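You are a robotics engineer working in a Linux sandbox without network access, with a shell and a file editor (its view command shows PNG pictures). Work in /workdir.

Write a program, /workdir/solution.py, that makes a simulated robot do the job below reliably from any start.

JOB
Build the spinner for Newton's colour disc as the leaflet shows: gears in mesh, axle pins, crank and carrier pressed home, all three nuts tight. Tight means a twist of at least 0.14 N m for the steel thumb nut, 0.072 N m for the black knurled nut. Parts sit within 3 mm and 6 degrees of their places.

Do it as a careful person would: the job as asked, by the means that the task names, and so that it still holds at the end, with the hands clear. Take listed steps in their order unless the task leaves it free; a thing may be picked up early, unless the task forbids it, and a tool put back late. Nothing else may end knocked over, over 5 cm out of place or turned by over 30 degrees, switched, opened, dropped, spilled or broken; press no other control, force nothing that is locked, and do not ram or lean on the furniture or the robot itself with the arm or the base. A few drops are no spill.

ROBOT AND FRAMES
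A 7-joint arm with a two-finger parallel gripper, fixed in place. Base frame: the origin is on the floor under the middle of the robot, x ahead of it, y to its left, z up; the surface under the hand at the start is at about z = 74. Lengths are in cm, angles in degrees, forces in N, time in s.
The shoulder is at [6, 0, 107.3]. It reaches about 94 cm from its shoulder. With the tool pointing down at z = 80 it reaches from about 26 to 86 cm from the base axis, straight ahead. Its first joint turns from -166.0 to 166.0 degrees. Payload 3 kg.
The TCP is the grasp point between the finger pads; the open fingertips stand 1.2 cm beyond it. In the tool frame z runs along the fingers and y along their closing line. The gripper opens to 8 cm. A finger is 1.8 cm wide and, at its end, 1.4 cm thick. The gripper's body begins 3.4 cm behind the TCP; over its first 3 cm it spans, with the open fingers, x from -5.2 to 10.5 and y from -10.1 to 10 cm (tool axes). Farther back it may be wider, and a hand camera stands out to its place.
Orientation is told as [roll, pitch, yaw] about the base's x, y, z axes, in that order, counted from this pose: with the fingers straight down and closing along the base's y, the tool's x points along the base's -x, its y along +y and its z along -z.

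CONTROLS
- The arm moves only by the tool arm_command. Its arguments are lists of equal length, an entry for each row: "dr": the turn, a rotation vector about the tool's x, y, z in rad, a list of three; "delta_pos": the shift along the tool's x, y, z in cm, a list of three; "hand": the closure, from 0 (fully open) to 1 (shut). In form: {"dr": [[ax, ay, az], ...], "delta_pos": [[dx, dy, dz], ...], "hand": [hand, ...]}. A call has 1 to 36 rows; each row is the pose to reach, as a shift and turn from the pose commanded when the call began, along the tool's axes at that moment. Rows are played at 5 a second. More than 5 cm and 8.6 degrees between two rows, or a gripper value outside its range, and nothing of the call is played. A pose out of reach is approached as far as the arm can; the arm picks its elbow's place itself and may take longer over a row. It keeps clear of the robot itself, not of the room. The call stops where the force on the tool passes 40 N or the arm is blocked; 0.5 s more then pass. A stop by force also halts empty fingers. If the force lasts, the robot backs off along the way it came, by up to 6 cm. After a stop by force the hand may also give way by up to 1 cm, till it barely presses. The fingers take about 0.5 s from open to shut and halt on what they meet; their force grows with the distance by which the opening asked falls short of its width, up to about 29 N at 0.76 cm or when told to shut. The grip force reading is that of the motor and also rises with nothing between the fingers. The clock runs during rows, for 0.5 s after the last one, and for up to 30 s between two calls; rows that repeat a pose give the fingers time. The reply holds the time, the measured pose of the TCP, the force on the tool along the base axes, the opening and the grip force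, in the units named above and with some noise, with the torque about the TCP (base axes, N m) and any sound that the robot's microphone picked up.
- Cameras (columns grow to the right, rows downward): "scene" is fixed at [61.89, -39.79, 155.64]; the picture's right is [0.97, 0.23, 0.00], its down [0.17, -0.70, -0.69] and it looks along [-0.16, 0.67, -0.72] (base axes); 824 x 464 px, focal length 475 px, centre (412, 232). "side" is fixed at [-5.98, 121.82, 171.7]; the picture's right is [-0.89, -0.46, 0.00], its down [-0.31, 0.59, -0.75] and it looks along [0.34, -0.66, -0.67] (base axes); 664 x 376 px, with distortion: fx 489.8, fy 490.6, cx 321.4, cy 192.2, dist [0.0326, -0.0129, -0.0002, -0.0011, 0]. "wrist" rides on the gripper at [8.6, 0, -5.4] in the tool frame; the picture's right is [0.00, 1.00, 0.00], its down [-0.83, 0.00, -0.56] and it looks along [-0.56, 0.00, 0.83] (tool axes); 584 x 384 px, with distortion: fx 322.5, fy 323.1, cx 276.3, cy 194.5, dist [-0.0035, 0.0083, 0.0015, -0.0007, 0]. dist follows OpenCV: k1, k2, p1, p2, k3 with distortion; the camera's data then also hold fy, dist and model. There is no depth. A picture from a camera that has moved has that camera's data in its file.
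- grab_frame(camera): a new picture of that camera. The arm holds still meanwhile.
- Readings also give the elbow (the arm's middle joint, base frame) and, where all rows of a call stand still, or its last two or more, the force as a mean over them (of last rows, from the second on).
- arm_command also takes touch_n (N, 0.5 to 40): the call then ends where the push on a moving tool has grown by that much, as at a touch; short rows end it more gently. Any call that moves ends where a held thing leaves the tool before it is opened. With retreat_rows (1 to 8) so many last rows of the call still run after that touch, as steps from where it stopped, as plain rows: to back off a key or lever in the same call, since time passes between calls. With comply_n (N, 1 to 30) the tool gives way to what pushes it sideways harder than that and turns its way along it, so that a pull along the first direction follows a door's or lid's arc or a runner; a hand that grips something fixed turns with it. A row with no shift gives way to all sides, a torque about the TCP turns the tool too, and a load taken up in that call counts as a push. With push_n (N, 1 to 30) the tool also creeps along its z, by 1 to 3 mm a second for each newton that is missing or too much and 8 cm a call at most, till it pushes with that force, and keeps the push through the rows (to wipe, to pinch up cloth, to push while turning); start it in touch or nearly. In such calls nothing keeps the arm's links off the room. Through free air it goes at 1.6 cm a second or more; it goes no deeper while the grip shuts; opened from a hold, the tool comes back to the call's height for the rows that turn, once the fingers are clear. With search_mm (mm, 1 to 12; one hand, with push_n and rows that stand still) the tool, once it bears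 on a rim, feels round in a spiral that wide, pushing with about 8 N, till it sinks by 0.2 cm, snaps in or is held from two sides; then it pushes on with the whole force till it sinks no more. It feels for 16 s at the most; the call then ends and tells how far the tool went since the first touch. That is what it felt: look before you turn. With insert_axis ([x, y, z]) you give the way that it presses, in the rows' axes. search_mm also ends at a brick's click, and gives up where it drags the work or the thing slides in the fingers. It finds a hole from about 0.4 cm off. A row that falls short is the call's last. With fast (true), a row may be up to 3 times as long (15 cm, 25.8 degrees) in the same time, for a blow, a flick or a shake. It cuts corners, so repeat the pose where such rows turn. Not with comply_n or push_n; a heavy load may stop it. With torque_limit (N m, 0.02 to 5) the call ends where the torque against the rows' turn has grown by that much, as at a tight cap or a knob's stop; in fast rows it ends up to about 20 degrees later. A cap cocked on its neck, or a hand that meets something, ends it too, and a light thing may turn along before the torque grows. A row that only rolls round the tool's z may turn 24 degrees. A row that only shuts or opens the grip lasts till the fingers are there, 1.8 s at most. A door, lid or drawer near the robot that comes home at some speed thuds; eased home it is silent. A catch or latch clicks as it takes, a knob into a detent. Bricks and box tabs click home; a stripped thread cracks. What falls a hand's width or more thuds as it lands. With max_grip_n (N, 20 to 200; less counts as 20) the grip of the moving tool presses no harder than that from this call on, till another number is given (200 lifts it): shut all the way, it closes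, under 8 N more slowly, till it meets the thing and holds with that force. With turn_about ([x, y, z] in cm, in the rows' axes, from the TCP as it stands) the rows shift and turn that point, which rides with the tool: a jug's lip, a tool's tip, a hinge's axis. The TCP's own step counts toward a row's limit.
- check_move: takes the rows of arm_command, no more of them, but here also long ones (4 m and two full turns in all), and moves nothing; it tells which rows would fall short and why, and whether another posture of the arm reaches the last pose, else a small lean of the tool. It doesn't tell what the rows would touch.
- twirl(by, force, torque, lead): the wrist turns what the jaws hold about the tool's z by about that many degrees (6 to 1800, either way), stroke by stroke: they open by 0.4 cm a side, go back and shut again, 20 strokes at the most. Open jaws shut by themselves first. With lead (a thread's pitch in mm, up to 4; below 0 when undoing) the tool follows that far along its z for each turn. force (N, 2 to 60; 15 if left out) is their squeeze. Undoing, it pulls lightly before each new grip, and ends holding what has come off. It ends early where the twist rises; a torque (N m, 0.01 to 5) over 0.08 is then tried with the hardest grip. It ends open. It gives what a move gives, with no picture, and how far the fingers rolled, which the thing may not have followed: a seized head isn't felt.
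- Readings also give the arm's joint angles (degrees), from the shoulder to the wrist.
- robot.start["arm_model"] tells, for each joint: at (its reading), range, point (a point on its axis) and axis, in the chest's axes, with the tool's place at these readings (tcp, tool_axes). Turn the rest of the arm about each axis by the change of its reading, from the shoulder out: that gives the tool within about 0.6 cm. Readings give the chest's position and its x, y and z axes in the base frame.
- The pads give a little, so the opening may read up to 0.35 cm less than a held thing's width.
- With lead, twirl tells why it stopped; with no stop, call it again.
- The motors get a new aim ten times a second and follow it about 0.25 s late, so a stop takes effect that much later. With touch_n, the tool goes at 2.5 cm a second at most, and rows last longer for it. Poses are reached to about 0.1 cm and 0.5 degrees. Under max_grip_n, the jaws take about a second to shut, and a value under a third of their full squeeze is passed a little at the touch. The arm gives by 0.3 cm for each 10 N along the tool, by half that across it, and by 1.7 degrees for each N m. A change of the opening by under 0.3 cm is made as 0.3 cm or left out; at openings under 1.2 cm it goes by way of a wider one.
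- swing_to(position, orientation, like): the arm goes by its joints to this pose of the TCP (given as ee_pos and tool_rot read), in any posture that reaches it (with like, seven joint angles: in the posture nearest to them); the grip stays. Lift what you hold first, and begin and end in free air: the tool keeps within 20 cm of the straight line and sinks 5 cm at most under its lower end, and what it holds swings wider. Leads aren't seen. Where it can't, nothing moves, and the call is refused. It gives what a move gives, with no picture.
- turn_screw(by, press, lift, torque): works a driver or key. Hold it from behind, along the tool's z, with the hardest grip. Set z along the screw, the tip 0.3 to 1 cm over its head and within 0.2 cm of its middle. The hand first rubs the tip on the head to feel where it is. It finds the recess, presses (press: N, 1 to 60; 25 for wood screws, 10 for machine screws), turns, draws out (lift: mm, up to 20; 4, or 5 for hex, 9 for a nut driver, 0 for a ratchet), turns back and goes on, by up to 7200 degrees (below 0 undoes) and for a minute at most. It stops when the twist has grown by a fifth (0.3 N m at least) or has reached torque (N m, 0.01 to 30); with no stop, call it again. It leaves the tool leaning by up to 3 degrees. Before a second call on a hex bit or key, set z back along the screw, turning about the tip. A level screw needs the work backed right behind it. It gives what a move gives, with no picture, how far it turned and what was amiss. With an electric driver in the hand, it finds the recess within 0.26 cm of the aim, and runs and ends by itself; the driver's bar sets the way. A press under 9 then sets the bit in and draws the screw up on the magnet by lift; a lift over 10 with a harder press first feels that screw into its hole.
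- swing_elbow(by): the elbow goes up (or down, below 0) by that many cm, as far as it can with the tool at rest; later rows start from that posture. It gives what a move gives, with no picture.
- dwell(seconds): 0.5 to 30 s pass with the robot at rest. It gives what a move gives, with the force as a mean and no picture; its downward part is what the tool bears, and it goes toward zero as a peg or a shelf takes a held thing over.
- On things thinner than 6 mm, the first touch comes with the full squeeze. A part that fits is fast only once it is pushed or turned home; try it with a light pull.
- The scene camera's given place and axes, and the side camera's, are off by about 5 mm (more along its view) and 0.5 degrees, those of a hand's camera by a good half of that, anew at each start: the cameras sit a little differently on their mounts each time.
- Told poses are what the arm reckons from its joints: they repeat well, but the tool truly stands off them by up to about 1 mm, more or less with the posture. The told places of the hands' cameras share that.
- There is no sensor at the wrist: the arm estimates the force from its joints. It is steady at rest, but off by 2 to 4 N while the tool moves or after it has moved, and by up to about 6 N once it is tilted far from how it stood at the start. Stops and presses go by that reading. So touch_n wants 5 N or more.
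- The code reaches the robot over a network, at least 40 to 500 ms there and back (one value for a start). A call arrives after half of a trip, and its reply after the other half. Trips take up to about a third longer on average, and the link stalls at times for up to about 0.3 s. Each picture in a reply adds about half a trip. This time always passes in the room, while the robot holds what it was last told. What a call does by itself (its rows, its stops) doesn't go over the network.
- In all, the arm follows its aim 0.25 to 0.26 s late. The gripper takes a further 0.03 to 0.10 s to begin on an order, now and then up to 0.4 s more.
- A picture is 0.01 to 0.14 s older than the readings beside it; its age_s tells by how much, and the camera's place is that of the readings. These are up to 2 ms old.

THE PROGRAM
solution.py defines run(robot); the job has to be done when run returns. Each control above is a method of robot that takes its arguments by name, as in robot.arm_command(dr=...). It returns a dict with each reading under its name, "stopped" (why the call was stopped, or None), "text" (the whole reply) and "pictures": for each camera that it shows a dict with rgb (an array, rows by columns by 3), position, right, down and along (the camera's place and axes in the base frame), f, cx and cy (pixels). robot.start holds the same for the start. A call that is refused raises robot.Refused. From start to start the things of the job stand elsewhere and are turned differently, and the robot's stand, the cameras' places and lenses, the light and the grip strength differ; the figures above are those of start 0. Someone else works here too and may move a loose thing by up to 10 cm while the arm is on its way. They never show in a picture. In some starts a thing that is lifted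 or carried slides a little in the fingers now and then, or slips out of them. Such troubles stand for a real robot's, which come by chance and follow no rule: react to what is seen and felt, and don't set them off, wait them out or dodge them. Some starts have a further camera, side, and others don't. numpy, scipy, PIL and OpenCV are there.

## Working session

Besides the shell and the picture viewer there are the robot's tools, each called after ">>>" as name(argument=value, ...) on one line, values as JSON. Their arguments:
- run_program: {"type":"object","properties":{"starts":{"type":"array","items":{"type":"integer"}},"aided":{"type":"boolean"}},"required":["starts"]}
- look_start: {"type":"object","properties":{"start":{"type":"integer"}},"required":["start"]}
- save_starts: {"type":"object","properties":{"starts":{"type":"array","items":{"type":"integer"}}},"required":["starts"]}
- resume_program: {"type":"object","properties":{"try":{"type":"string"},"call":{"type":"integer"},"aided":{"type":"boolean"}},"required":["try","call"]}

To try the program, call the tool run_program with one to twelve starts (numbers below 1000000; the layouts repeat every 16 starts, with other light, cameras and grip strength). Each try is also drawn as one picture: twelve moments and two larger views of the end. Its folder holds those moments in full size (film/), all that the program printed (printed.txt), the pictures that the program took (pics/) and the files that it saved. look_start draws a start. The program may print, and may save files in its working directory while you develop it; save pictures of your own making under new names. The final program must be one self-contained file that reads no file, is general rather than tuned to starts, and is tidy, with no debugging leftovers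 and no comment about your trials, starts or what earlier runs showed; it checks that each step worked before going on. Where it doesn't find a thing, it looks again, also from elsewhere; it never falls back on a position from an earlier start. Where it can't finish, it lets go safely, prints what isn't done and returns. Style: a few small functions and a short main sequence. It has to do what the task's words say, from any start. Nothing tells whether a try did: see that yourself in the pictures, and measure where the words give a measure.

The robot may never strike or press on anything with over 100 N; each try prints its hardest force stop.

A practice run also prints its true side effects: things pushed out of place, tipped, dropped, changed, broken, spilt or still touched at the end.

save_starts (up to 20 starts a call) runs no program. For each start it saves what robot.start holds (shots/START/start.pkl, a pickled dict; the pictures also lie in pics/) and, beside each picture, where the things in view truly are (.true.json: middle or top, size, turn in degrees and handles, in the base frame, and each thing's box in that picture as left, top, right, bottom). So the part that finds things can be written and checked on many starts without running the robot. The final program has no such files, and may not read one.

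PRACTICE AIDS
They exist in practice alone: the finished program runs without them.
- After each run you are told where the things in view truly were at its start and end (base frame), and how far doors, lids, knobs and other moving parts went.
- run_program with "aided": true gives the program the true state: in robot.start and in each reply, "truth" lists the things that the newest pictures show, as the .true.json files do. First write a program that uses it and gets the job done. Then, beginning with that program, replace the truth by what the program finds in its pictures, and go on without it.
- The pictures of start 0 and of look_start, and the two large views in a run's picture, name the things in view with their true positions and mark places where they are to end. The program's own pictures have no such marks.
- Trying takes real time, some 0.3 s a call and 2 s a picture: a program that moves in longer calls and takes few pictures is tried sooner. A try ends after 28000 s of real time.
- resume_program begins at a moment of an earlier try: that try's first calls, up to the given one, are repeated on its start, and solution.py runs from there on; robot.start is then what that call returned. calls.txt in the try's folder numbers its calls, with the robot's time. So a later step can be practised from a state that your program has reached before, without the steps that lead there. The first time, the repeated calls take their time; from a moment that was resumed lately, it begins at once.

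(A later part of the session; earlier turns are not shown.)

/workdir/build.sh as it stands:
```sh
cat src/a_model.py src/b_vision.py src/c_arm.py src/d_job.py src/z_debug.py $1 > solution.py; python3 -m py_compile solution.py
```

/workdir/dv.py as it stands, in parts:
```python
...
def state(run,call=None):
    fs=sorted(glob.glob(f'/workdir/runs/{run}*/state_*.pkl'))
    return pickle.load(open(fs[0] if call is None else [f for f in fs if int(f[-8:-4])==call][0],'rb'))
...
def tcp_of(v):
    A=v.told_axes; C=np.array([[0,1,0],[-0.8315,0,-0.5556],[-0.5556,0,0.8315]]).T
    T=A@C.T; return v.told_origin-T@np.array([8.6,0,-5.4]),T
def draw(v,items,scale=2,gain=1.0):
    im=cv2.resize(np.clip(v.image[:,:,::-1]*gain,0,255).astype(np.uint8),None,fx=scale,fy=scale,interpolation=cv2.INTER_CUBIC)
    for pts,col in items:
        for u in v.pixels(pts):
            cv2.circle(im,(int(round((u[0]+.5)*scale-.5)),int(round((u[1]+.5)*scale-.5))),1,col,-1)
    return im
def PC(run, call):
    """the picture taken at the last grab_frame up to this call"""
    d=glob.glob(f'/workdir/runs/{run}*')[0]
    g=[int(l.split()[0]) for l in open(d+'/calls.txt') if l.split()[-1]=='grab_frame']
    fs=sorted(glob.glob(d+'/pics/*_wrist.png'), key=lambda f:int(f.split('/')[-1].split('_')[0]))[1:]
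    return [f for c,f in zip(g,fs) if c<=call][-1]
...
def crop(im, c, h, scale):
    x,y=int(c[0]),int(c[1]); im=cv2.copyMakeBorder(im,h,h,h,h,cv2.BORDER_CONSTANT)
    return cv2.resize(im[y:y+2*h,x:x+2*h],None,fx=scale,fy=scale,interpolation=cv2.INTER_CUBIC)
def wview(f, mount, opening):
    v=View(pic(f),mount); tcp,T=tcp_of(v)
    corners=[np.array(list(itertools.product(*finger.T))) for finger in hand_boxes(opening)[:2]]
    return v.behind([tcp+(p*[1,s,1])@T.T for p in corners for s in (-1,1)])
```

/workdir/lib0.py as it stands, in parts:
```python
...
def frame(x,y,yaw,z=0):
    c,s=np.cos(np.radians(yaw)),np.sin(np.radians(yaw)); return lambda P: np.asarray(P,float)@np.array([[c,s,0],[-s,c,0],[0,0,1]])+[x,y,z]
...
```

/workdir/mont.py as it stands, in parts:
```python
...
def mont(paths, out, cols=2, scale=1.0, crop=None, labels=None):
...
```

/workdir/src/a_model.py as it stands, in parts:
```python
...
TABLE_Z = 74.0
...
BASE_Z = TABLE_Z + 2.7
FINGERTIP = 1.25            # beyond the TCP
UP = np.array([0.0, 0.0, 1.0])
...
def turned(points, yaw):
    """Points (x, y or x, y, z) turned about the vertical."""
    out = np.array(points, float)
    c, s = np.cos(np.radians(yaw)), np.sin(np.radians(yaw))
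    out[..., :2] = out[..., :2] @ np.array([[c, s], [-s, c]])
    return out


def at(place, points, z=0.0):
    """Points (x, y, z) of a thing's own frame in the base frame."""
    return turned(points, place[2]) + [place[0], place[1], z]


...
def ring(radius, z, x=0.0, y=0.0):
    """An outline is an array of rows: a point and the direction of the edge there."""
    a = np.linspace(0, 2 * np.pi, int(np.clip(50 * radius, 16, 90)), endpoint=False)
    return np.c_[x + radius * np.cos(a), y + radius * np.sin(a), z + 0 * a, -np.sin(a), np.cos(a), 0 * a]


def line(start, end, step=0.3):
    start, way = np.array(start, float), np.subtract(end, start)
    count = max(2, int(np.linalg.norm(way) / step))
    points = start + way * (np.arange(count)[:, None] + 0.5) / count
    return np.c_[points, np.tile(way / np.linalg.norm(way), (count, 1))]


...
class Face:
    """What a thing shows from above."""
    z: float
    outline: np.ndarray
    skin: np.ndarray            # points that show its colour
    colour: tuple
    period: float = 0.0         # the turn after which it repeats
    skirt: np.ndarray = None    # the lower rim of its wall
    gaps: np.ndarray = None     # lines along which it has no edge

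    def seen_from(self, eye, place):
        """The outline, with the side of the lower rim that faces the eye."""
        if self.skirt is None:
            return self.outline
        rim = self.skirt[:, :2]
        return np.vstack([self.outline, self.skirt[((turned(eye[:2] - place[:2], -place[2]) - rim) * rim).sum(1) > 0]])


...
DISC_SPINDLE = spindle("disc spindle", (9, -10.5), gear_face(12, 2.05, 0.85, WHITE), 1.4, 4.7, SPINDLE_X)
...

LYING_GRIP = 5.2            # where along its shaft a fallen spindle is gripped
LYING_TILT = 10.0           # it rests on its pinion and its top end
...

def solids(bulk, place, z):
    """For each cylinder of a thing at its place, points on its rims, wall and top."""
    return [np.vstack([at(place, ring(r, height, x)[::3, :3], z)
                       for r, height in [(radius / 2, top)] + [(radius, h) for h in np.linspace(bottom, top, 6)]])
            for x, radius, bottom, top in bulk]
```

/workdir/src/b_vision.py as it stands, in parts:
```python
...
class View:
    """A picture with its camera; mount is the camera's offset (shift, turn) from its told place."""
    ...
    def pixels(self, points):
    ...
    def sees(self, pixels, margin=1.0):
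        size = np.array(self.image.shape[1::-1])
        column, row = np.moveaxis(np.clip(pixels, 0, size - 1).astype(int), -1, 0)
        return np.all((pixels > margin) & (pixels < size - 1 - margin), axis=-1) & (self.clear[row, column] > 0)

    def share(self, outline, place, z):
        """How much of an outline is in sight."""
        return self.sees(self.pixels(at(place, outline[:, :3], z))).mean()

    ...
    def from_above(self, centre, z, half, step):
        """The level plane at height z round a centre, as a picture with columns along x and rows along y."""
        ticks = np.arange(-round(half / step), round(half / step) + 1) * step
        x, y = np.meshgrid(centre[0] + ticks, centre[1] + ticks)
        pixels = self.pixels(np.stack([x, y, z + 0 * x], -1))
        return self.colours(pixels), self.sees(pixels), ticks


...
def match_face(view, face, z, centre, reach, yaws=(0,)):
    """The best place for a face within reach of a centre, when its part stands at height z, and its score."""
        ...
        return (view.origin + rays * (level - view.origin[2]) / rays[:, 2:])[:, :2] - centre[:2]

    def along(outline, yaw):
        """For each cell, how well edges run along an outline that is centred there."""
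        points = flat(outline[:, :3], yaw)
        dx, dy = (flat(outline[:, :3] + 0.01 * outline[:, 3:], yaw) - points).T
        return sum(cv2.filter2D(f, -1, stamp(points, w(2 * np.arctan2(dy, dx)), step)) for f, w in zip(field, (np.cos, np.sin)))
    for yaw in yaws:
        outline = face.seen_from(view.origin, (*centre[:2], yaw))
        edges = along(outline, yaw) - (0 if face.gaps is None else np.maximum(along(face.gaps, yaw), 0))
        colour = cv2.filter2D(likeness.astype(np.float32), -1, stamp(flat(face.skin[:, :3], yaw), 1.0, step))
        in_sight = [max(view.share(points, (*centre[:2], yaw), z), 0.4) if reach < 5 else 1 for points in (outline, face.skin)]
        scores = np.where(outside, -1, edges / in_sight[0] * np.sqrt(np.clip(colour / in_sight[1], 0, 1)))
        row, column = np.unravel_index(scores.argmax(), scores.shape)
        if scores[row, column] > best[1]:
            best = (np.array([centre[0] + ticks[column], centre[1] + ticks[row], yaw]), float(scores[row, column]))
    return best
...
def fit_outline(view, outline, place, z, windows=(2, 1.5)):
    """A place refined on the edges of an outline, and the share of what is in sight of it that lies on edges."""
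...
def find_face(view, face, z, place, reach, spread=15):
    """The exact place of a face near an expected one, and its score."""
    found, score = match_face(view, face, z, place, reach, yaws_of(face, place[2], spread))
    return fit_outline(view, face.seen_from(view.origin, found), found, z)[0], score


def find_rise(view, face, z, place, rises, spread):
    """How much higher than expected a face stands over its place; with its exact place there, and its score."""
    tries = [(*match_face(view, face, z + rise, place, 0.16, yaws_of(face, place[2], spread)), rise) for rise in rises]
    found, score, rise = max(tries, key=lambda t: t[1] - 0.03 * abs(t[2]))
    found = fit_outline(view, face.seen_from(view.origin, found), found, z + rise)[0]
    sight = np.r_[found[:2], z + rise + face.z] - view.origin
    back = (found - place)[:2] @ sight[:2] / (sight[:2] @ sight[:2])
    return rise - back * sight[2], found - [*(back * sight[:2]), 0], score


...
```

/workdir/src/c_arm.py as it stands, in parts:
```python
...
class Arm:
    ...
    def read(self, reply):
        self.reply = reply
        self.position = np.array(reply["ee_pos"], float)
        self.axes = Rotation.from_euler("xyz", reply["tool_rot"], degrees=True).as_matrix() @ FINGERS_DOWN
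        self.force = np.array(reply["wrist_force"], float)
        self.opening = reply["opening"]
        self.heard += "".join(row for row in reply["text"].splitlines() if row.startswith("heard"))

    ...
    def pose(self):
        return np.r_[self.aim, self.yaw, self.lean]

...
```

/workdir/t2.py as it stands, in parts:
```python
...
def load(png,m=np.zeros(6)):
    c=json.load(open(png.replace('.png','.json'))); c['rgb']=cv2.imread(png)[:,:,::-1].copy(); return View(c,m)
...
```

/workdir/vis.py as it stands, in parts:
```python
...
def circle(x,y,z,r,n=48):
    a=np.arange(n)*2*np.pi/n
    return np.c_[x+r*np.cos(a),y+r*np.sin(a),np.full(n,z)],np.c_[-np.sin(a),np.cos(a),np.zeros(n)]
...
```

```bash
cd /workdir && cat mont.py; ls runs/015_start21/pics/*_wrist.png | tail -4; ls runs/016_start20/pics/*_wrist.png | tail -4; ls runs/014_start12/pics/*_wrist.png | wc -l; ls runs/014_start15/pics/*_wrist.png | wc -l; grep -n "SEARCH\|again" runs/014_start12/log.txt runs/014_start15/log.txt | cut -c1-150 | head -30; python3 -c "
import json
d=json.load(open('shots/0/pics/000_scene.true.json')) if __import__('os').path.exists('shots/0/pics/000_scene.true.json') else None
print(json.dumps(d)[:1500])"; ls shots shots/0
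```

```text
import sys, cv2, numpy as np
def mont(paths, out, cols=2, scale=1.0, crop=None, labels=None):
    ims=[]
    for i,p in enumerate(paths):
        im=cv2.imread(p) if isinstance(p,str) else p
        if crop is not None: im=im[crop[1]:crop[3],crop[0]:crop[2]]
        im=cv2.resize(im,None,fx=scale,fy=scale,interpolation=cv2.INTER_CUBIC if scale>=1 else cv2.INTER_AREA)
        if labels: cv2.putText(im,str(labels[i]),(3,14),cv2.FONT_HERSHEY_SIMPLEX,0.5,(0,255,255),1)
        ims.append(im)
    h=max(i.shape[0] for i in ims); w=max(i.shape[1] for i in ims)
    rows=(len(ims)+cols-1)//cols
    M=np.zeros((rows*h,cols*w,3),np.uint8)
    for k,im in enumerate(ims):
        r,c=divmod(k,cols); M[r*h:r*h+im.shape[0],c*w:c*w+im.shape[1]]=im
    cv2.imwrite(out,M)
runs/015_start21/pics/053_wrist.png
runs/015_start21/pics/056_wrist.png
runs/015_start21/pics/058_wrist.png
runs/015_start21/pics/061_wrist.png
runs/016_start20/pics/054_wrist.png
runs/016_start20/pics/057_wrist.png
runs/016_start20/pics/059_wrist.png
runs/016_start20/pics/061_wrist.png
43
46
runs/014_start12/log.txt:21:  SEARCH disc spindle [31.03 56.05] lying 74.0 [32.66 52.04 36.  ] 0.35
runs/014_start12/log.txt:22:  SEARCH disc spindle [24.1  40.53] lying 74.0 [ 13.43  49.56 228.  ] 0.27
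runs/014_start12/log.txt:23:  SEARCH disc spindle [14.12 54.29] lying 74.0 [ 8.6  65.58 48.  ] 0.46
runs/014_start12/log.txt:24:    again [ 9.44 65.58 45.  ] 0.48
runs/014_start12/log.txt:25:  SEARCH disc spindle [21.04 69.81] lying 74.0 [13.26 69.06 42.  ] 0.51
runs/014_start12/log.txt:26:    again [14.03 68.98 37.5 ] 0.51
runs/014_start12/log.txt:45:  SEARCH disc spindle [14.03 68.98] lying 74.0 [  6.25  63.72 132.  ] 0.35
runs/014_start12/log.txt:46:  SEARCH disc spindle [12.07 52.1 ] lying 74.0 [21.36 52.73 48.  ] 0.38
runs/014_start12/log.txt:47:  SEARCH disc spindle [-1.57 62.24] lying 74.0 [  8.21  55.59 222.  ] 0.36
runs/014_start12/log.txt:48:  SEARCH disc spindle [ 0.39 79.13] lying 74.0 [ -4.76  74.86 132.  ] 0.37
runs/014_start12/log.txt:49:  SEARCH disc spindle [15.99 85.87] lying 74.0 [20.13 91.02  6.  ] 0.34
runs/014_start12/log.txt:50:  SEARCH disc spindle [29.64 75.73] lying 74.0 [ 17.21  70.21 306.  ] 0.27
runs/014_start12/log.txt:51:  SEARCH disc spindle [27.68 58.84] lying 74.0 [32.82 51.94 36.  ] 0.32
runs/014_start12/log.txt:52:  SEARCH disc spindle [14.03 68.98] lying 74.0 [  0.48  70.24 138.  ] 0.36
runs/014_start12/log.txt:53:  SEARCH disc spindle [12.07 52.1 ] lying 74.0 [ 17.09  53.85 312.  ] 0.4
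runs/014_start12/log.txt:54:    again [ 17.17  53.7  310.5 ] 0.34
runs/014_start12/log.txt:55:  SEARCH disc spindle [-1.57 62.24] lying 74.0 [  2.69  63.87 222.  ] 0.41
runs/014_start12/log.txt:56:    again [  2.39  63.72 223.5 ] 0.44
runs/014_start12/log.txt:57:  SEARCH disc spindle [ 0.39 79.13] lying 74.0 [-11.41  78.   222.  ] 0.39
runs/014_start12/log.txt:58:    again [-11.56  77.69 222.  ] 0.32
runs/014_start12/log.txt:59:  SEARCH disc spindle [15.99 85.87] lying 74.0 [ 21.64  90.89 180.  ] 0.3
runs/014_start12/log.txt:60:  SEARCH disc spindle [29.64 75.73] upright 75.7 [27.02 88.55 12.  ] 0.27
runs/014_start12/log.txt:61:  SEARCH disc spindle [27.68 58.84] lying 74.0 [ 16.13  54.45 312.  ] 0.35
runs/014_start15/log.txt:20:  SEARCH disc spindle [29.12 55.89] lying 74.0 [31.38 52.12 36.  ] 0.34
runs/014_start15/log.txt:21:  SEARCH disc spindle [22.62 40.18] lying 74.0 [ 16.22  45.82 132.  ] 0.57
runs/014_start15/log.txt:22:    again [ 16.45  45.98 132.  ] 0.6
runs/014_start15/log.txt:41:  SEARCH disc spindle [16.45 45.98] lying 74.0 [ 16.58  45.73 132.  ] 0.56
runs/014_start15/log.txt:42:    again [ 16.58  45.96 132.  ] 0.64
runs/014_start15/log.txt:61:  SEARCH disc spindle [16.58 45.96] lying 74.0 [ 16.83  46.08 132.  ] 0.55
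runs/014_start15/log.txt:62:    again [ 16.52  46.01 132.  ] 0.61
{"time_s": 0.0, "things": [{"name": "spinner base", "centre": [54.6, 34.7, 78.6], "size": [28.0, 12.0, 9.3], "yaw": 38.0, "tilt": 0, "foot_top_z": [74.0, 83.3], "box": [391, 202, 524, 284]}, {"name": "pillar", "centre": [66.0, 16.7, 78.5], "size": [1.6, 1.6, 4.6], "yaw": -148.0, "tilt": 0, "foot_top_z": [76.2, 80.8], "box": [495, 297, 507, 317]}, {"name": "flanged bush", "centre": [72.4, 6.6, 76.9], "size": [2.0, 2.0, 1.4], "yaw": -148.0, "tilt": 0, "foot_top_z": [76.2, 77.5], "box": [524, 357, 536, 369]}, {"name": "pillar", "centre": [69.2, 11.6, 78.5], "size": [1.6, 1.6, 4.6], "yaw": -148.0, "tilt": 0, "foot_top_z": [76.2, 80.8], "box": [509, 322, 521, 342]}, {"name": "flanged bush", "centre": [75.6, 1.5, 76.9], "size": [2.0, 2.0, 1.4], "yaw": -148.0, "tilt": 0, "foot_top_z": [76.2, 77.5], "box": [540, 387, 553, 400]}, {"name": "orange spacer", "centre": [24.5, 51.1, 76.7], "size": [1.4, 1.4, 1.0], "yaw": -137.0, "tilt": 0, "foot_top_z": [76.2, 77.2]}, {"name": "crank spindle", "centre": [22.5, 64.3, 79.1], "size": [6.0, 6.0, 9.3], "yaw": -47.0, "tilt": 0, "foot_top_z": [74.5, 83.8], "box": [350, 121, 372, 146]}, {"name": "disc spindle", "centre": [26.9, 42.3, 78.7], "size": [2.7, 2.7, 9.3], "yaw": -32.0, "tilt": 0, "foot_top_z": [74.0, 83.3], "box": [346, 175, 358, 206]}, {"name": "blue double gear", "centre": [34.1, 51.9, 77.9], "size": [6.0, 6.0, 1.9], "yaw": -47.0, "tilt": 0, "foot_top_z": [77.0, 78.9], "box": [378, 166, 402, 184]}, {"name": "yellow double gear", "centr
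shots:
0
1
10
1000
11
12
13
14
15
16
17
18
19
2
20
21
22
23
24
25
26
27
28
29
3
30
31
4
43
44
47
5
6
7
8
9

shots/0:
pics
start.pkl
```

```bash
cd /workdir && python3 -c "
from dv import *
fs=sorted(glob.glob('runs/015_start21/pics/*_wrist.png'))[-3:]+sorted(glob.glob('runs/016_start20/pics/*_wrist.png'))[-3:]
mont(fs,'v/m.png',cols=3,scale=1.0,labels=[f[5:16]+f[-14:-10] for f in fs])
"
```

```text
(no output)
```

View /workdir/v/m.png

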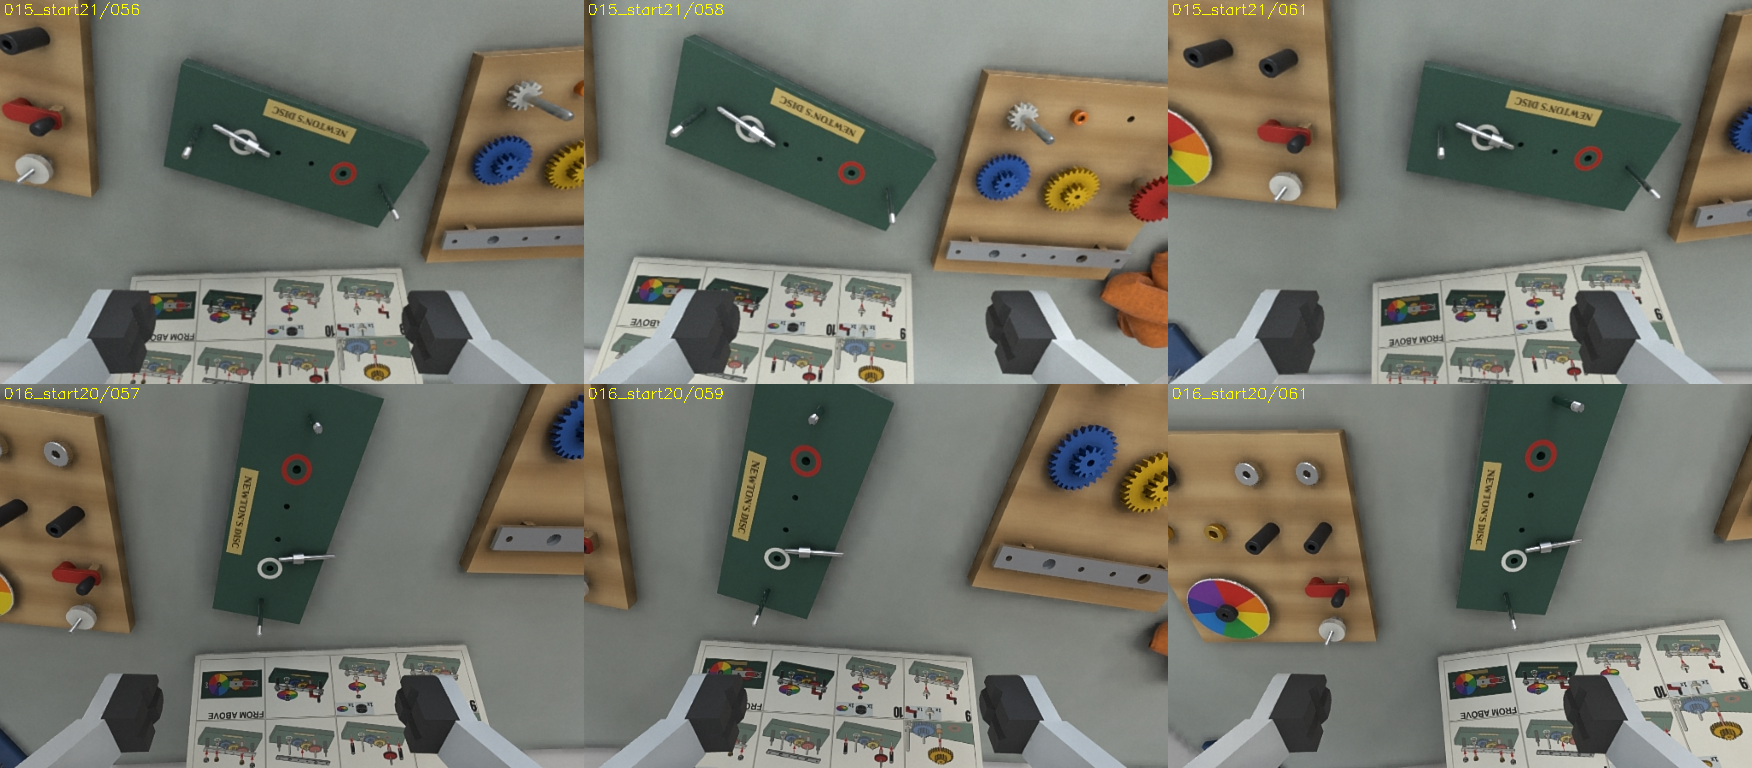

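```bash
cd /workdir && rm -rf src_v4pre && cp -r src src_v4pre && python3 - <<'EOF'
import re
p='src/a_model.py'; s=open(p).read()
s=s.replace('''    skirt: np.ndarray = None    # the lower rim of its wall
    gaps: np.ndarray = None     # lines along which it has no edge

    def seen_from(self, eye, place):
        """The outline, with the side of the lower rim that faces the eye."""
        if self.skirt is None:
            return self.outline
        rim = self.skirt[:, :2]
        return np.vstack([self.outline, self.skirt[((turned(eye[:2] - place[:2], -place[2]) - rim) * rim).sum(1) > 0]])
''','''    skirt: np.ndarray = None    # the lower rim of its wall
    gaps = None                 # lines along which it has no edge

    def seen_from(self, eye):
        """The outline, with the side of the lower rim that faces an eye in the thing's own frame."""
        if self.skirt is None:
            return self.outline
        rim = self.skirt[:, :2]
        return np.vstack([self.outline, self.skirt[((eye[:2] - rim) * rim).sum(1) > 0]])
''')
i=s.index('LYING_GRIP = 5.2'); j=s.index('def solids(')
s=s[:i]+'''class Fallen:
    """A part that has tipped over by an angle towards x; the origin lies on the floor under the point where it is gripped."""
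    period = 360

    def __init__(self, part, tip, grip):
        self.tip, self.grip, self.bulk, self.colour = tip, grip, part.bulk, part.face.colour
        self.axes = Rotation.from_euler("y", tip, degrees=True).as_matrix()
        self.z = 0.0
        self.z = -self.laid(np.vstack(solids(part.bulk, (0, 0, 0), 0)))[:, 2].min()
        self.outline = self.seen_from(100 * UP)
        x, radius, bottom, top = max(part.bulk, key=lambda cylinder: cylinder[1])
        wall = np.vstack([ring(0.9 * radius, z, x) for z in np.linspace(bottom, top, 5)[1:-1]])
        self.skin = self.laid(wall[(wall[:, :3] - [x, 0, 0]) @ self.axes[2] * [1] > 0, :3])
        low, high = min(c[2] for c in part.bulk), max(c[3] for c in part.bulk)
        ends = [line((0, y, z), (0, y, z + way), 0.2) for y in (-0.25, 0.25) for z, way in ((low - 0.4, -2), (high + 0.4, 2))]
        self.gaps = self.laid(np.vstack(ends))

    def laid(self, rows):
        """Points or outline rows of the upright part, in this pose."""
        points = (rows[..., :3] - self.grip * UP) @ self.axes.T + self.z * UP
        return np.c_[points, rows[:, 3:] @ self.axes.T] if rows.shape[-1] > 3 else points

    def seen_from(self, eye):
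        """The walls and rims that an eye sees; a shiny shaft shows its edges farther in."""
        eye = (eye - self.z * UP) @ self.axes + self.grip * UP
        rows = []
        for x, radius, bottom, top in self.bulk:
            across = np.cross(UP, eye - [x, 0, 0])
            across *= radius * (GLEAM if radius < 0.5 else 1) / np.linalg.norm(across)
            rows += [line([x, 0, bottom] + side * across, [x, 0, top] + side * across, 0.15) for side in (-1, 1)]
            for z, facing in ((bottom, eye[2] < bottom), (top, eye[2] > top)):
                rim = ring(radius, z, x)[::2]
                rows.append(rim[facing | (((eye - rim[:, :3]) * (rim[:, :3] - [x, 0, z])).sum(1) > 0)])
        rows = np.vstack(rows)
        sight = rows[:, None, :3] + np.linspace(0.1, 6, 30)[:, None] * (eye - self.grip * UP) / np.linalg.norm(eye - self.grip * UP)
        hidden = [(np.hypot(sight[..., 0] - x, sight[..., 1]) < radius) & (bottom < sight[..., 2]) & (sight[..., 2] < top)
                  for x, radius, bottom, top in self.bulk if radius > 0.5]
        return self.laid(rows[~np.any(hidden, axis=(0, 2))])


'''+s[j:]
s=s.replace('FINGERTIP = 1.25 ','GLEAM = 0.7\nFINGERTIP = 1.25 ')
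open(p,'w').write(s)
p='src/b_vision.py'; s=open(p).read()
s=s.replace('''    def share(self, outline, place, z):''','''    def outline(self, face, place, z):
        return face.seen_from(turned(self.origin - [*place[:2], z], -place[2]))

    def share(self, outline, place, z):''')
s=s.replace("outline = face.seen_from(view.origin, (*centre[:2], yaw))","outline = view.outline(face, (*centre[:2], yaw), z)")
s=s.replace("fit_outline(view, face.seen_from(view.origin, found), found, z)","fit_outline(view, view.outline(face, found, z), found, z)")
s=s.replace("fit_outline(view, face.seen_from(view.origin, found), found, z + rise)","fit_outline(view, view.outline(face, found, z + rise), found, z + rise)")
open(p,'w').write(s)
EOF
cat > t11.py <<'EOF'
from dv import *
import time,sys
# lying things with known rough places
def views(run, near, r=14):
    m=state(run)['arm']['mount'] if glob.glob(f'runs/{run}*/state_*.pkl') else None
    if m is None:
        l=[x for x in open(f'runs/{run}/log.txt') if x.startswith('mount')][0]
        import re; n=[float(x) for x in re.findall(r'-?\d+\.\d*',l)[:6]]; m=np.r_[n[:3],np.radians(n[3:])]
    out=[]
    for f in sorted(glob.glob(f'runs/{run}/pics/*_wrist.png'))[1:]:
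        v=wview(f,m,8.0); tcp,T=tcp_of(v)
        if np.linalg.norm(tcp[:2]-near)<r and tcp[2]<100 and T[2,2]<-0.99 and v.sees(v.pixels([[*near,75]]),25)[0]: out.append((f,v,tcp))
    return out
cases=[('014_start12',(10.2,66.0),DISC_SPINDLE,100,5.2,TABLE_Z),('014_start15',(21.0,45.2),DISC_SPINDLE,100,5.2,TABLE_Z),('014_start11',(44.6,51.8),DISC_SPINDLE,100,5.2,TABLE_Z)]
ims=[]
for run,near,part,tip,grip,z in cases:
    vs=views(run,np.array(near))[:4]
    for f,v,tcp in vs:
        res=[]
        for g in (0.55,0.75,1.0):
            globals()['GLEAM']=g; import dv; dv.GLEAM=g
            face=Fallen(part,tip,grip); t=time.time()
            pl,sc=match_face(v,face,z,np.r_[near,0],3.5,np.arange(0,360,6))
            pl2,sc2=match_face(v,face,z,np.r_[tcp[:2],0],14,np.arange(0,360,6))
            res.append(f"{pl} {sc:.2f} | wide {np.linalg.norm(pl2[:2]-pl[:2]):.1f} {sc2:.2f}")
        print(f[5:16],f[-13:-10],*res,round(time.time()-t,1))
        o=v.outline(face,pl,z); im=draw(v,[(at(pl,o[:,:3],z),(0,0,255))],scale=3)
        ims.append(crop(im,v.pixels([[*near,75]])[0]*3,220,0.8))
mont(ims,'v/m.png',cols=4)
EOF
python3 t11.py
```

```text
014_start12 048 [  8.4  64.8 216. ] 0.44 | wide 0.1 0.39 [  8.4  64.8 216. ] 0.39 | wide 0.4 0.38 [  8.4  64.8 216. ] 0.33 | wide 0.4 0.36 4.4
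014_start12 050 [  8.24  64.63 216.  ] 0.58 | wide 0.1 0.35 [  8.24  64.63 216.  ] 0.54 | wide 0.5 0.36 [  8.24  64.63 216.  ] 0.49 | wide 0.5 0.34 3.7
014_start12 053 [  8.16  64.62 216.  ] 0.59 | wide 0.4 0.43 [  8.16  64.69 216.  ] 0.56 | wide 0.4 0.45 [  8.16  64.62 216.  ] 0.47 | wide 0.4 0.40 4.7
014_start12 086 [  7.22  64.18 132.  ] 0.13 | wide 5.1 0.22 [  7.29  64.33 132.  ] 0.13 | wide 5.8 0.24 [  7.    64.98 312.  ] 0.15 | wide 5.6 0.22 5.0
014_start15 042 [ 19.14  43.43 222.  ] 0.47 | wide 0.4 0.40 [ 19.14  43.43 222.  ] 0.47 | wide 0.6 0.43 [ 19.14  43.34 222.  ] 0.39 | wide 0.6 0.40 4.1
014_start15 044 [ 18.99  43.5  222.  ] 0.43 | wide 0.2 0.43 [ 19.07  43.42 222.  ] 0.42 | wide 0.2 0.46 [ 18.99  43.42 222.  ] 0.41 | wide 0.4 0.42 4.8
014_start15 063 [ 19.25  43.45 222.  ] 0.46 | wide 0.3 0.52 [ 19.18  43.45 222.  ] 0.44 | wide 0.3 0.55 [ 19.18  43.45 222.  ] 0.40 | wide 0.3 0.52 4.6
014_start15 066 [ 19.04  43.89 216.  ] 0.50 | wide 4.3 0.30 [ 19.18  43.67 216.  ] 0.48 | wide 4.0 0.28 [ 19.11  43.82 216.  ] 0.44 | wide 4.1 0.30 4.6
014_start11 057 [ 45.88  49.79 306.  ] 0.53 | wide 0.1 0.57 [ 45.88  49.79 306.  ] 0.50 | wide 0.1 0.58 [ 45.51  49.51 306.  ] 0.43 | wide 0.5 0.56 4.1
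014_start11 059 [ 45.86  49.64 306.  ] 0.49 | wide 0.2 0.53 [ 45.86  49.72 306.  ] 0.47 | wide 0.2 0.54 [ 45.86  49.72 306.  ] 0.44 | wide 0.2 0.49 4.6
```

View /workdir/v/m.png

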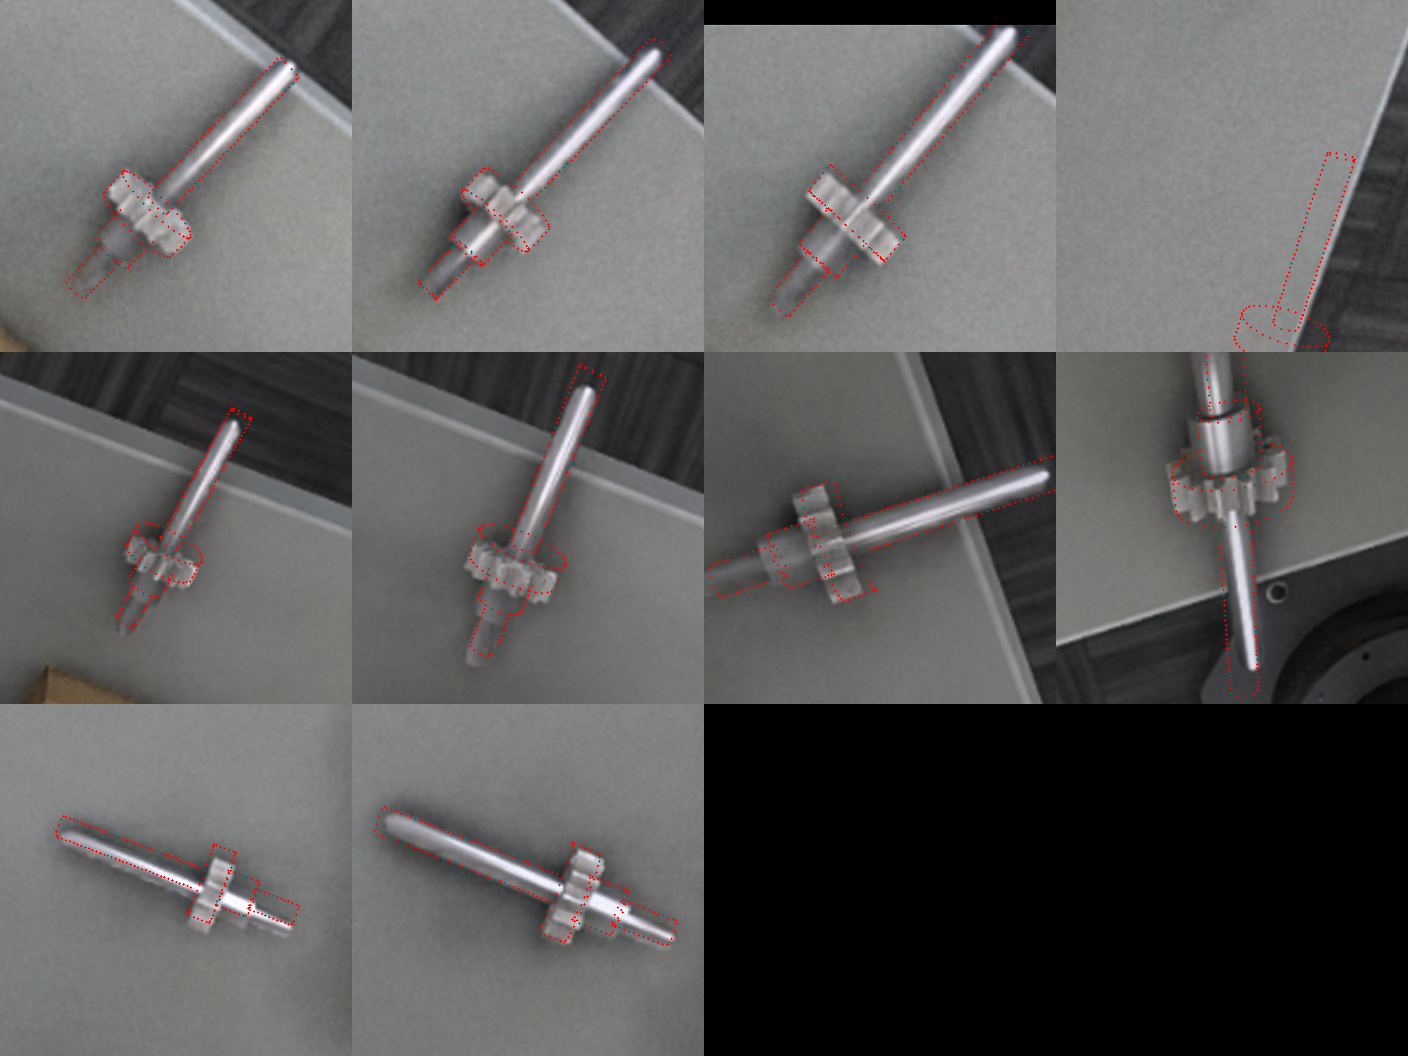

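```bash
cd /workdir && python3 - <<'EOF'
import json,glob
for s in (11,12,15,27,28,31,43,44,47):
    seen=None
    for f in glob.glob(f'shots/{s}/pics/*.true.json'):
        for t in json.load(open(f))['things']:
            if t['name']=='disc spindle': seen={k:v for k,v in t.items() if k!='box'}
    print(s,seen)
names=set()
for f in glob.glob('shots/*/pics/*.true.json'):
    d=json.load(open(f))
    for t in d['things']: names.add((t['name'],tuple(t['size'])))
print(sorted(names))
EOF
```

```text
11 {'name': 'disc spindle', 'centre': [44.6, 51.8, 75.2], 'size': [2.7, 2.7, 9.3], 'yaw': -168.0, 'tilt': 100, 'foot_top_z': [72.6, 77.8]}
12 {'name': 'disc spindle', 'centre': [10.2, 66.0, 75.2], 'size': [2.7, 2.7, 9.3], 'yaw': -54.0, 'tilt': 100, 'foot_top_z': [73.0, 77.3]}
15 {'name': 'disc spindle', 'centre': [21.0, 45.2, 75.0], 'size': [2.7, 2.7, 9.3], 'yaw': -59.0, 'tilt': 106, 'foot_top_z': [71.9, 78.1]}
27 {'name': 'disc spindle', 'centre': [44.6, 51.8, 75.2], 'size': [2.7, 2.7, 9.3], 'yaw': -168.0, 'tilt': 100, 'foot_top_z': [72.6, 77.8]}
28 {'name': 'disc spindle', 'centre': [10.2, 66.0, 75.2], 'size': [2.7, 2.7, 9.3], 'yaw': -54.0, 'tilt': 100, 'foot_top_z': [73.0, 77.3]}
31 {'name': 'disc spindle', 'centre': [21.0, 45.2, 75.0], 'size': [2.7, 2.7, 9.3], 'yaw': -59.0, 'tilt': 106, 'foot_top_z': [71.9, 78.1]}
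43 {'name': 'disc spindle', 'centre': [44.6, 51.8, 75.2], 'size': [2.7, 2.7, 9.3], 'yaw': -168.0, 'tilt': 100, 'foot_top_z': [72.6, 77.8]}
44 {'name': 'disc spindle', 'centre': [10.2, 66.0, 75.2], 'size': [2.7, 2.7, 9.3], 'yaw': -54.0, 'tilt': 100, 'foot_top_z': [73.0, 77.3]}
47 {'name': 'disc spindle', 'centre': [21.0, 45.2, 75.0], 'size': [2.7, 2.7, 9.3], 'yaw': -59.0, 'tilt': 106, 'foot_top_z': [71.9, 78.1]}
[('axle pin', (1.4, 1.4, 6.8)), ('blue double gear', (6.0, 6.0, 1.9)), ('bridge bar', (24.6, 2.8, 0.6)), ('colour disc', (10.0, 10.0, 1.2)), ('crank spindle', (6.0, 6.0, 9.3)), ('disc spindle', (2.7, 2.7, 9.3)), ('flanged bush', (2.0, 2.0, 1.4)), ('orange spacer', (1.4, 1.4, 1.0)), ('pillar', (1.6, 1.6, 4.6)), ('red crank', (5.3, 1.8, 4.5)), ('spinner base', (28.0, 12.0, 9.3)), ('steel thumb nut', (2.2, 2.2, 1.4)), ('yellow double gear', (6.0, 6.0, 1.9))]
```

```bash
cd /workdir && cat lay.py | head -30; python3 - <<'EOF'
from dv import *
L=pickle.load(open('layouts.pkl','rb'))
ims=[]
for s in range(16):
    st=pickle.load(open(f'shots/{s}/start.pkl','rb'))
    v=View(st['pictures']['scene'])
    top,seen,t=v.from_above((50,40),TABLE_Z,62,0.35)
    top[~seen]=0
    im=np.ascontiguousarray(np.clip(top[::-1,:,::-1],0,255).astype(np.uint8))
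    sh=np.add(st['chest position'],st['arm_model']['point'][0])
    c=lambda p:(int((p[0]-50+62)/0.35),int((40+62-p[1])/0.35))
    for r in (60,70,80): cv2.circle(im,c(sh),int(r/0.35),(0,255,255),1)
    ims.append(im)
mont(ims,'v/m.png',cols=4,labels=list(range(16)))
EOF
```

```text
from dv import *
def truth(s):
    out=[]
    for f in sorted(glob.glob(f'shots/{s}/pics/*.true.json')):
        for t in json.load(open(f))['things']:
            if not any(o['name']==t['name'] and o['centre']==t['centre'] for o in out): out.append(t)
    return out
L={}
for s in range(16):
    T=truth(s)+truth(s+16); g=lambda n:([t for t in T if t['name']==n]+[None])[0]
    base=np.r_[g('spinner base')['centre'][:2],g('spinner base')['yaw']]
    y=g('yellow double gear'); A=np.r_[np.array(y['centre'][:2])-turned([0,-2],y['yaw']),y['yaw']]
    d=g('colour disc'); B=np.r_[np.array(d['centre'][:2])-turned([5.5,7],d['yaw']+90),d['yaw']+90]
    ds=g('disc spindle'); L[s]=dict(base=base,A=A,B=B,ds=ds)
    sh=np.array([6,0]); R=lambda pl,x,y:np.linalg.norm(at(pl,[x,y,0])[:2]-sh); be=lambda p:np.degrees(np.arctan2(p[1],p[0]-6))
    print(f"{s:2d} base r{R(base,0,0):.0f} b{be(base):.0f} rel{wrap(base[2]-be(base)):.0f} studs {R(base,-11,0):.0f}/{R(base,11,0):.0f} | A r{R(A,0,0):.0f} b{be(A):.0f} rel{wrap(A[2]+90-be(A)):.0f} bridge {R(A,0,8.5):.0f} blue {R(A,8.5,-3):.0f} red {R(A,-8.5,-3):.0f} | B r{R(B,0,0):.0f} b{be(B):.0f} rel{wrap(B[2]+90-be(B)):.0f} pil {R(B,-9,-4):.0f} bush {R(B,9,-4):.0f} crank {R(B,-6.5,3.4):.0f} car {R(B,-7.5,9.8):.0f} disc {R(B,5.5,7):.0f} |",ds and f"ds r{np.linalg.norm(ds['centre'][:2]-sh):.0f} t{ds['tilt']} z{ds['centre'][2]}")
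pickle.dump(L,open('layouts.pkl','wb'))
mont([f'shots/{s}/pics/000_scene.png' for s in (2,8,13,11,12,15)],'v/m.png',2,1.0,labels=[2,8,13,11,12,15])
```

View /workdir/v/m.png

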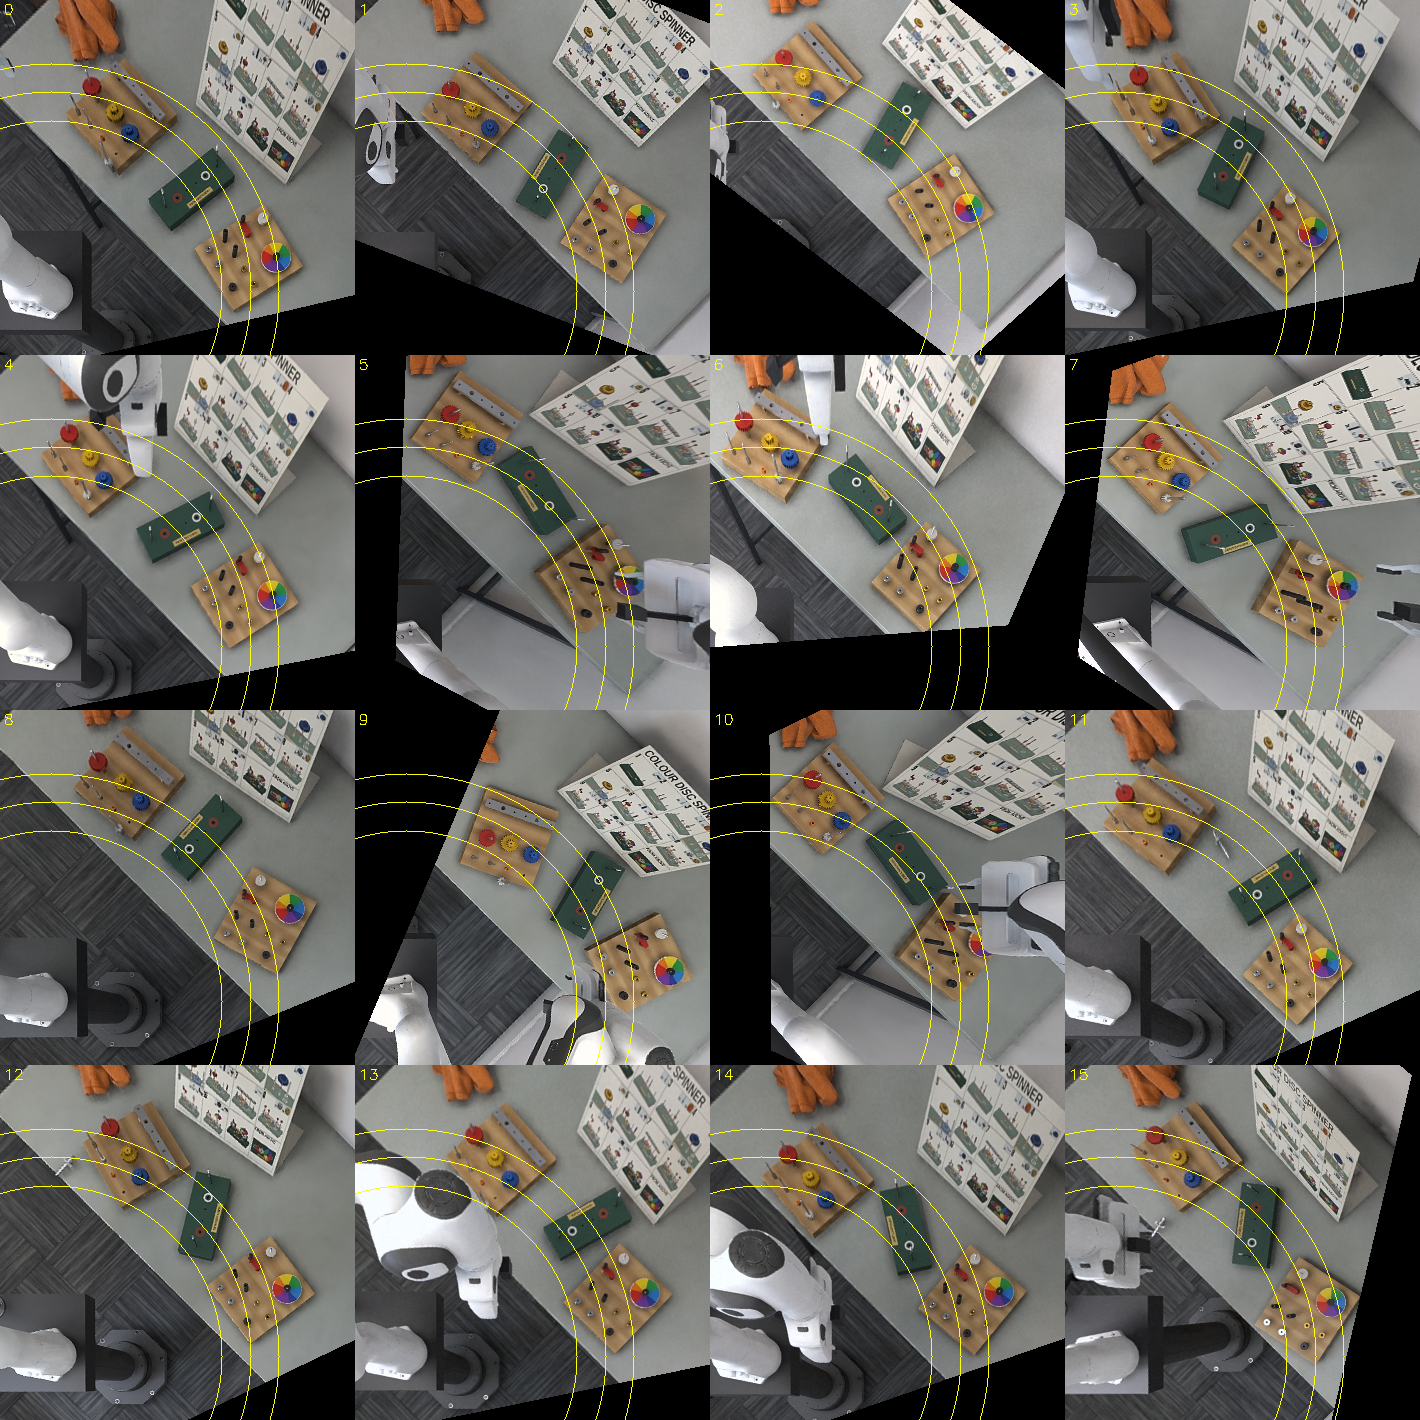

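```bash
cd /workdir && python3 - <<'EOF'
from dv import *
run='016_start26'
fs=[PC(run,c) for c in (222,232,380,406,429,348)]
print(fs)
mont(fs,'v/m.png',cols=2,scale=1.4,labels=[f[-13:-10] for f in fs])
EOF
```

```text
['/workdir/runs/016_start26/pics/258_wrist.png', '/workdir/runs/016_start26/pics/269_wrist.png', '/workdir/runs/016_start26/pics/429_wrist.png', '/workdir/runs/016_start26/pics/455_wrist.png', '/workdir/runs/016_start26/pics/480_wrist.png', '/workdir/runs/016_start26/pics/396_wrist.png']
```

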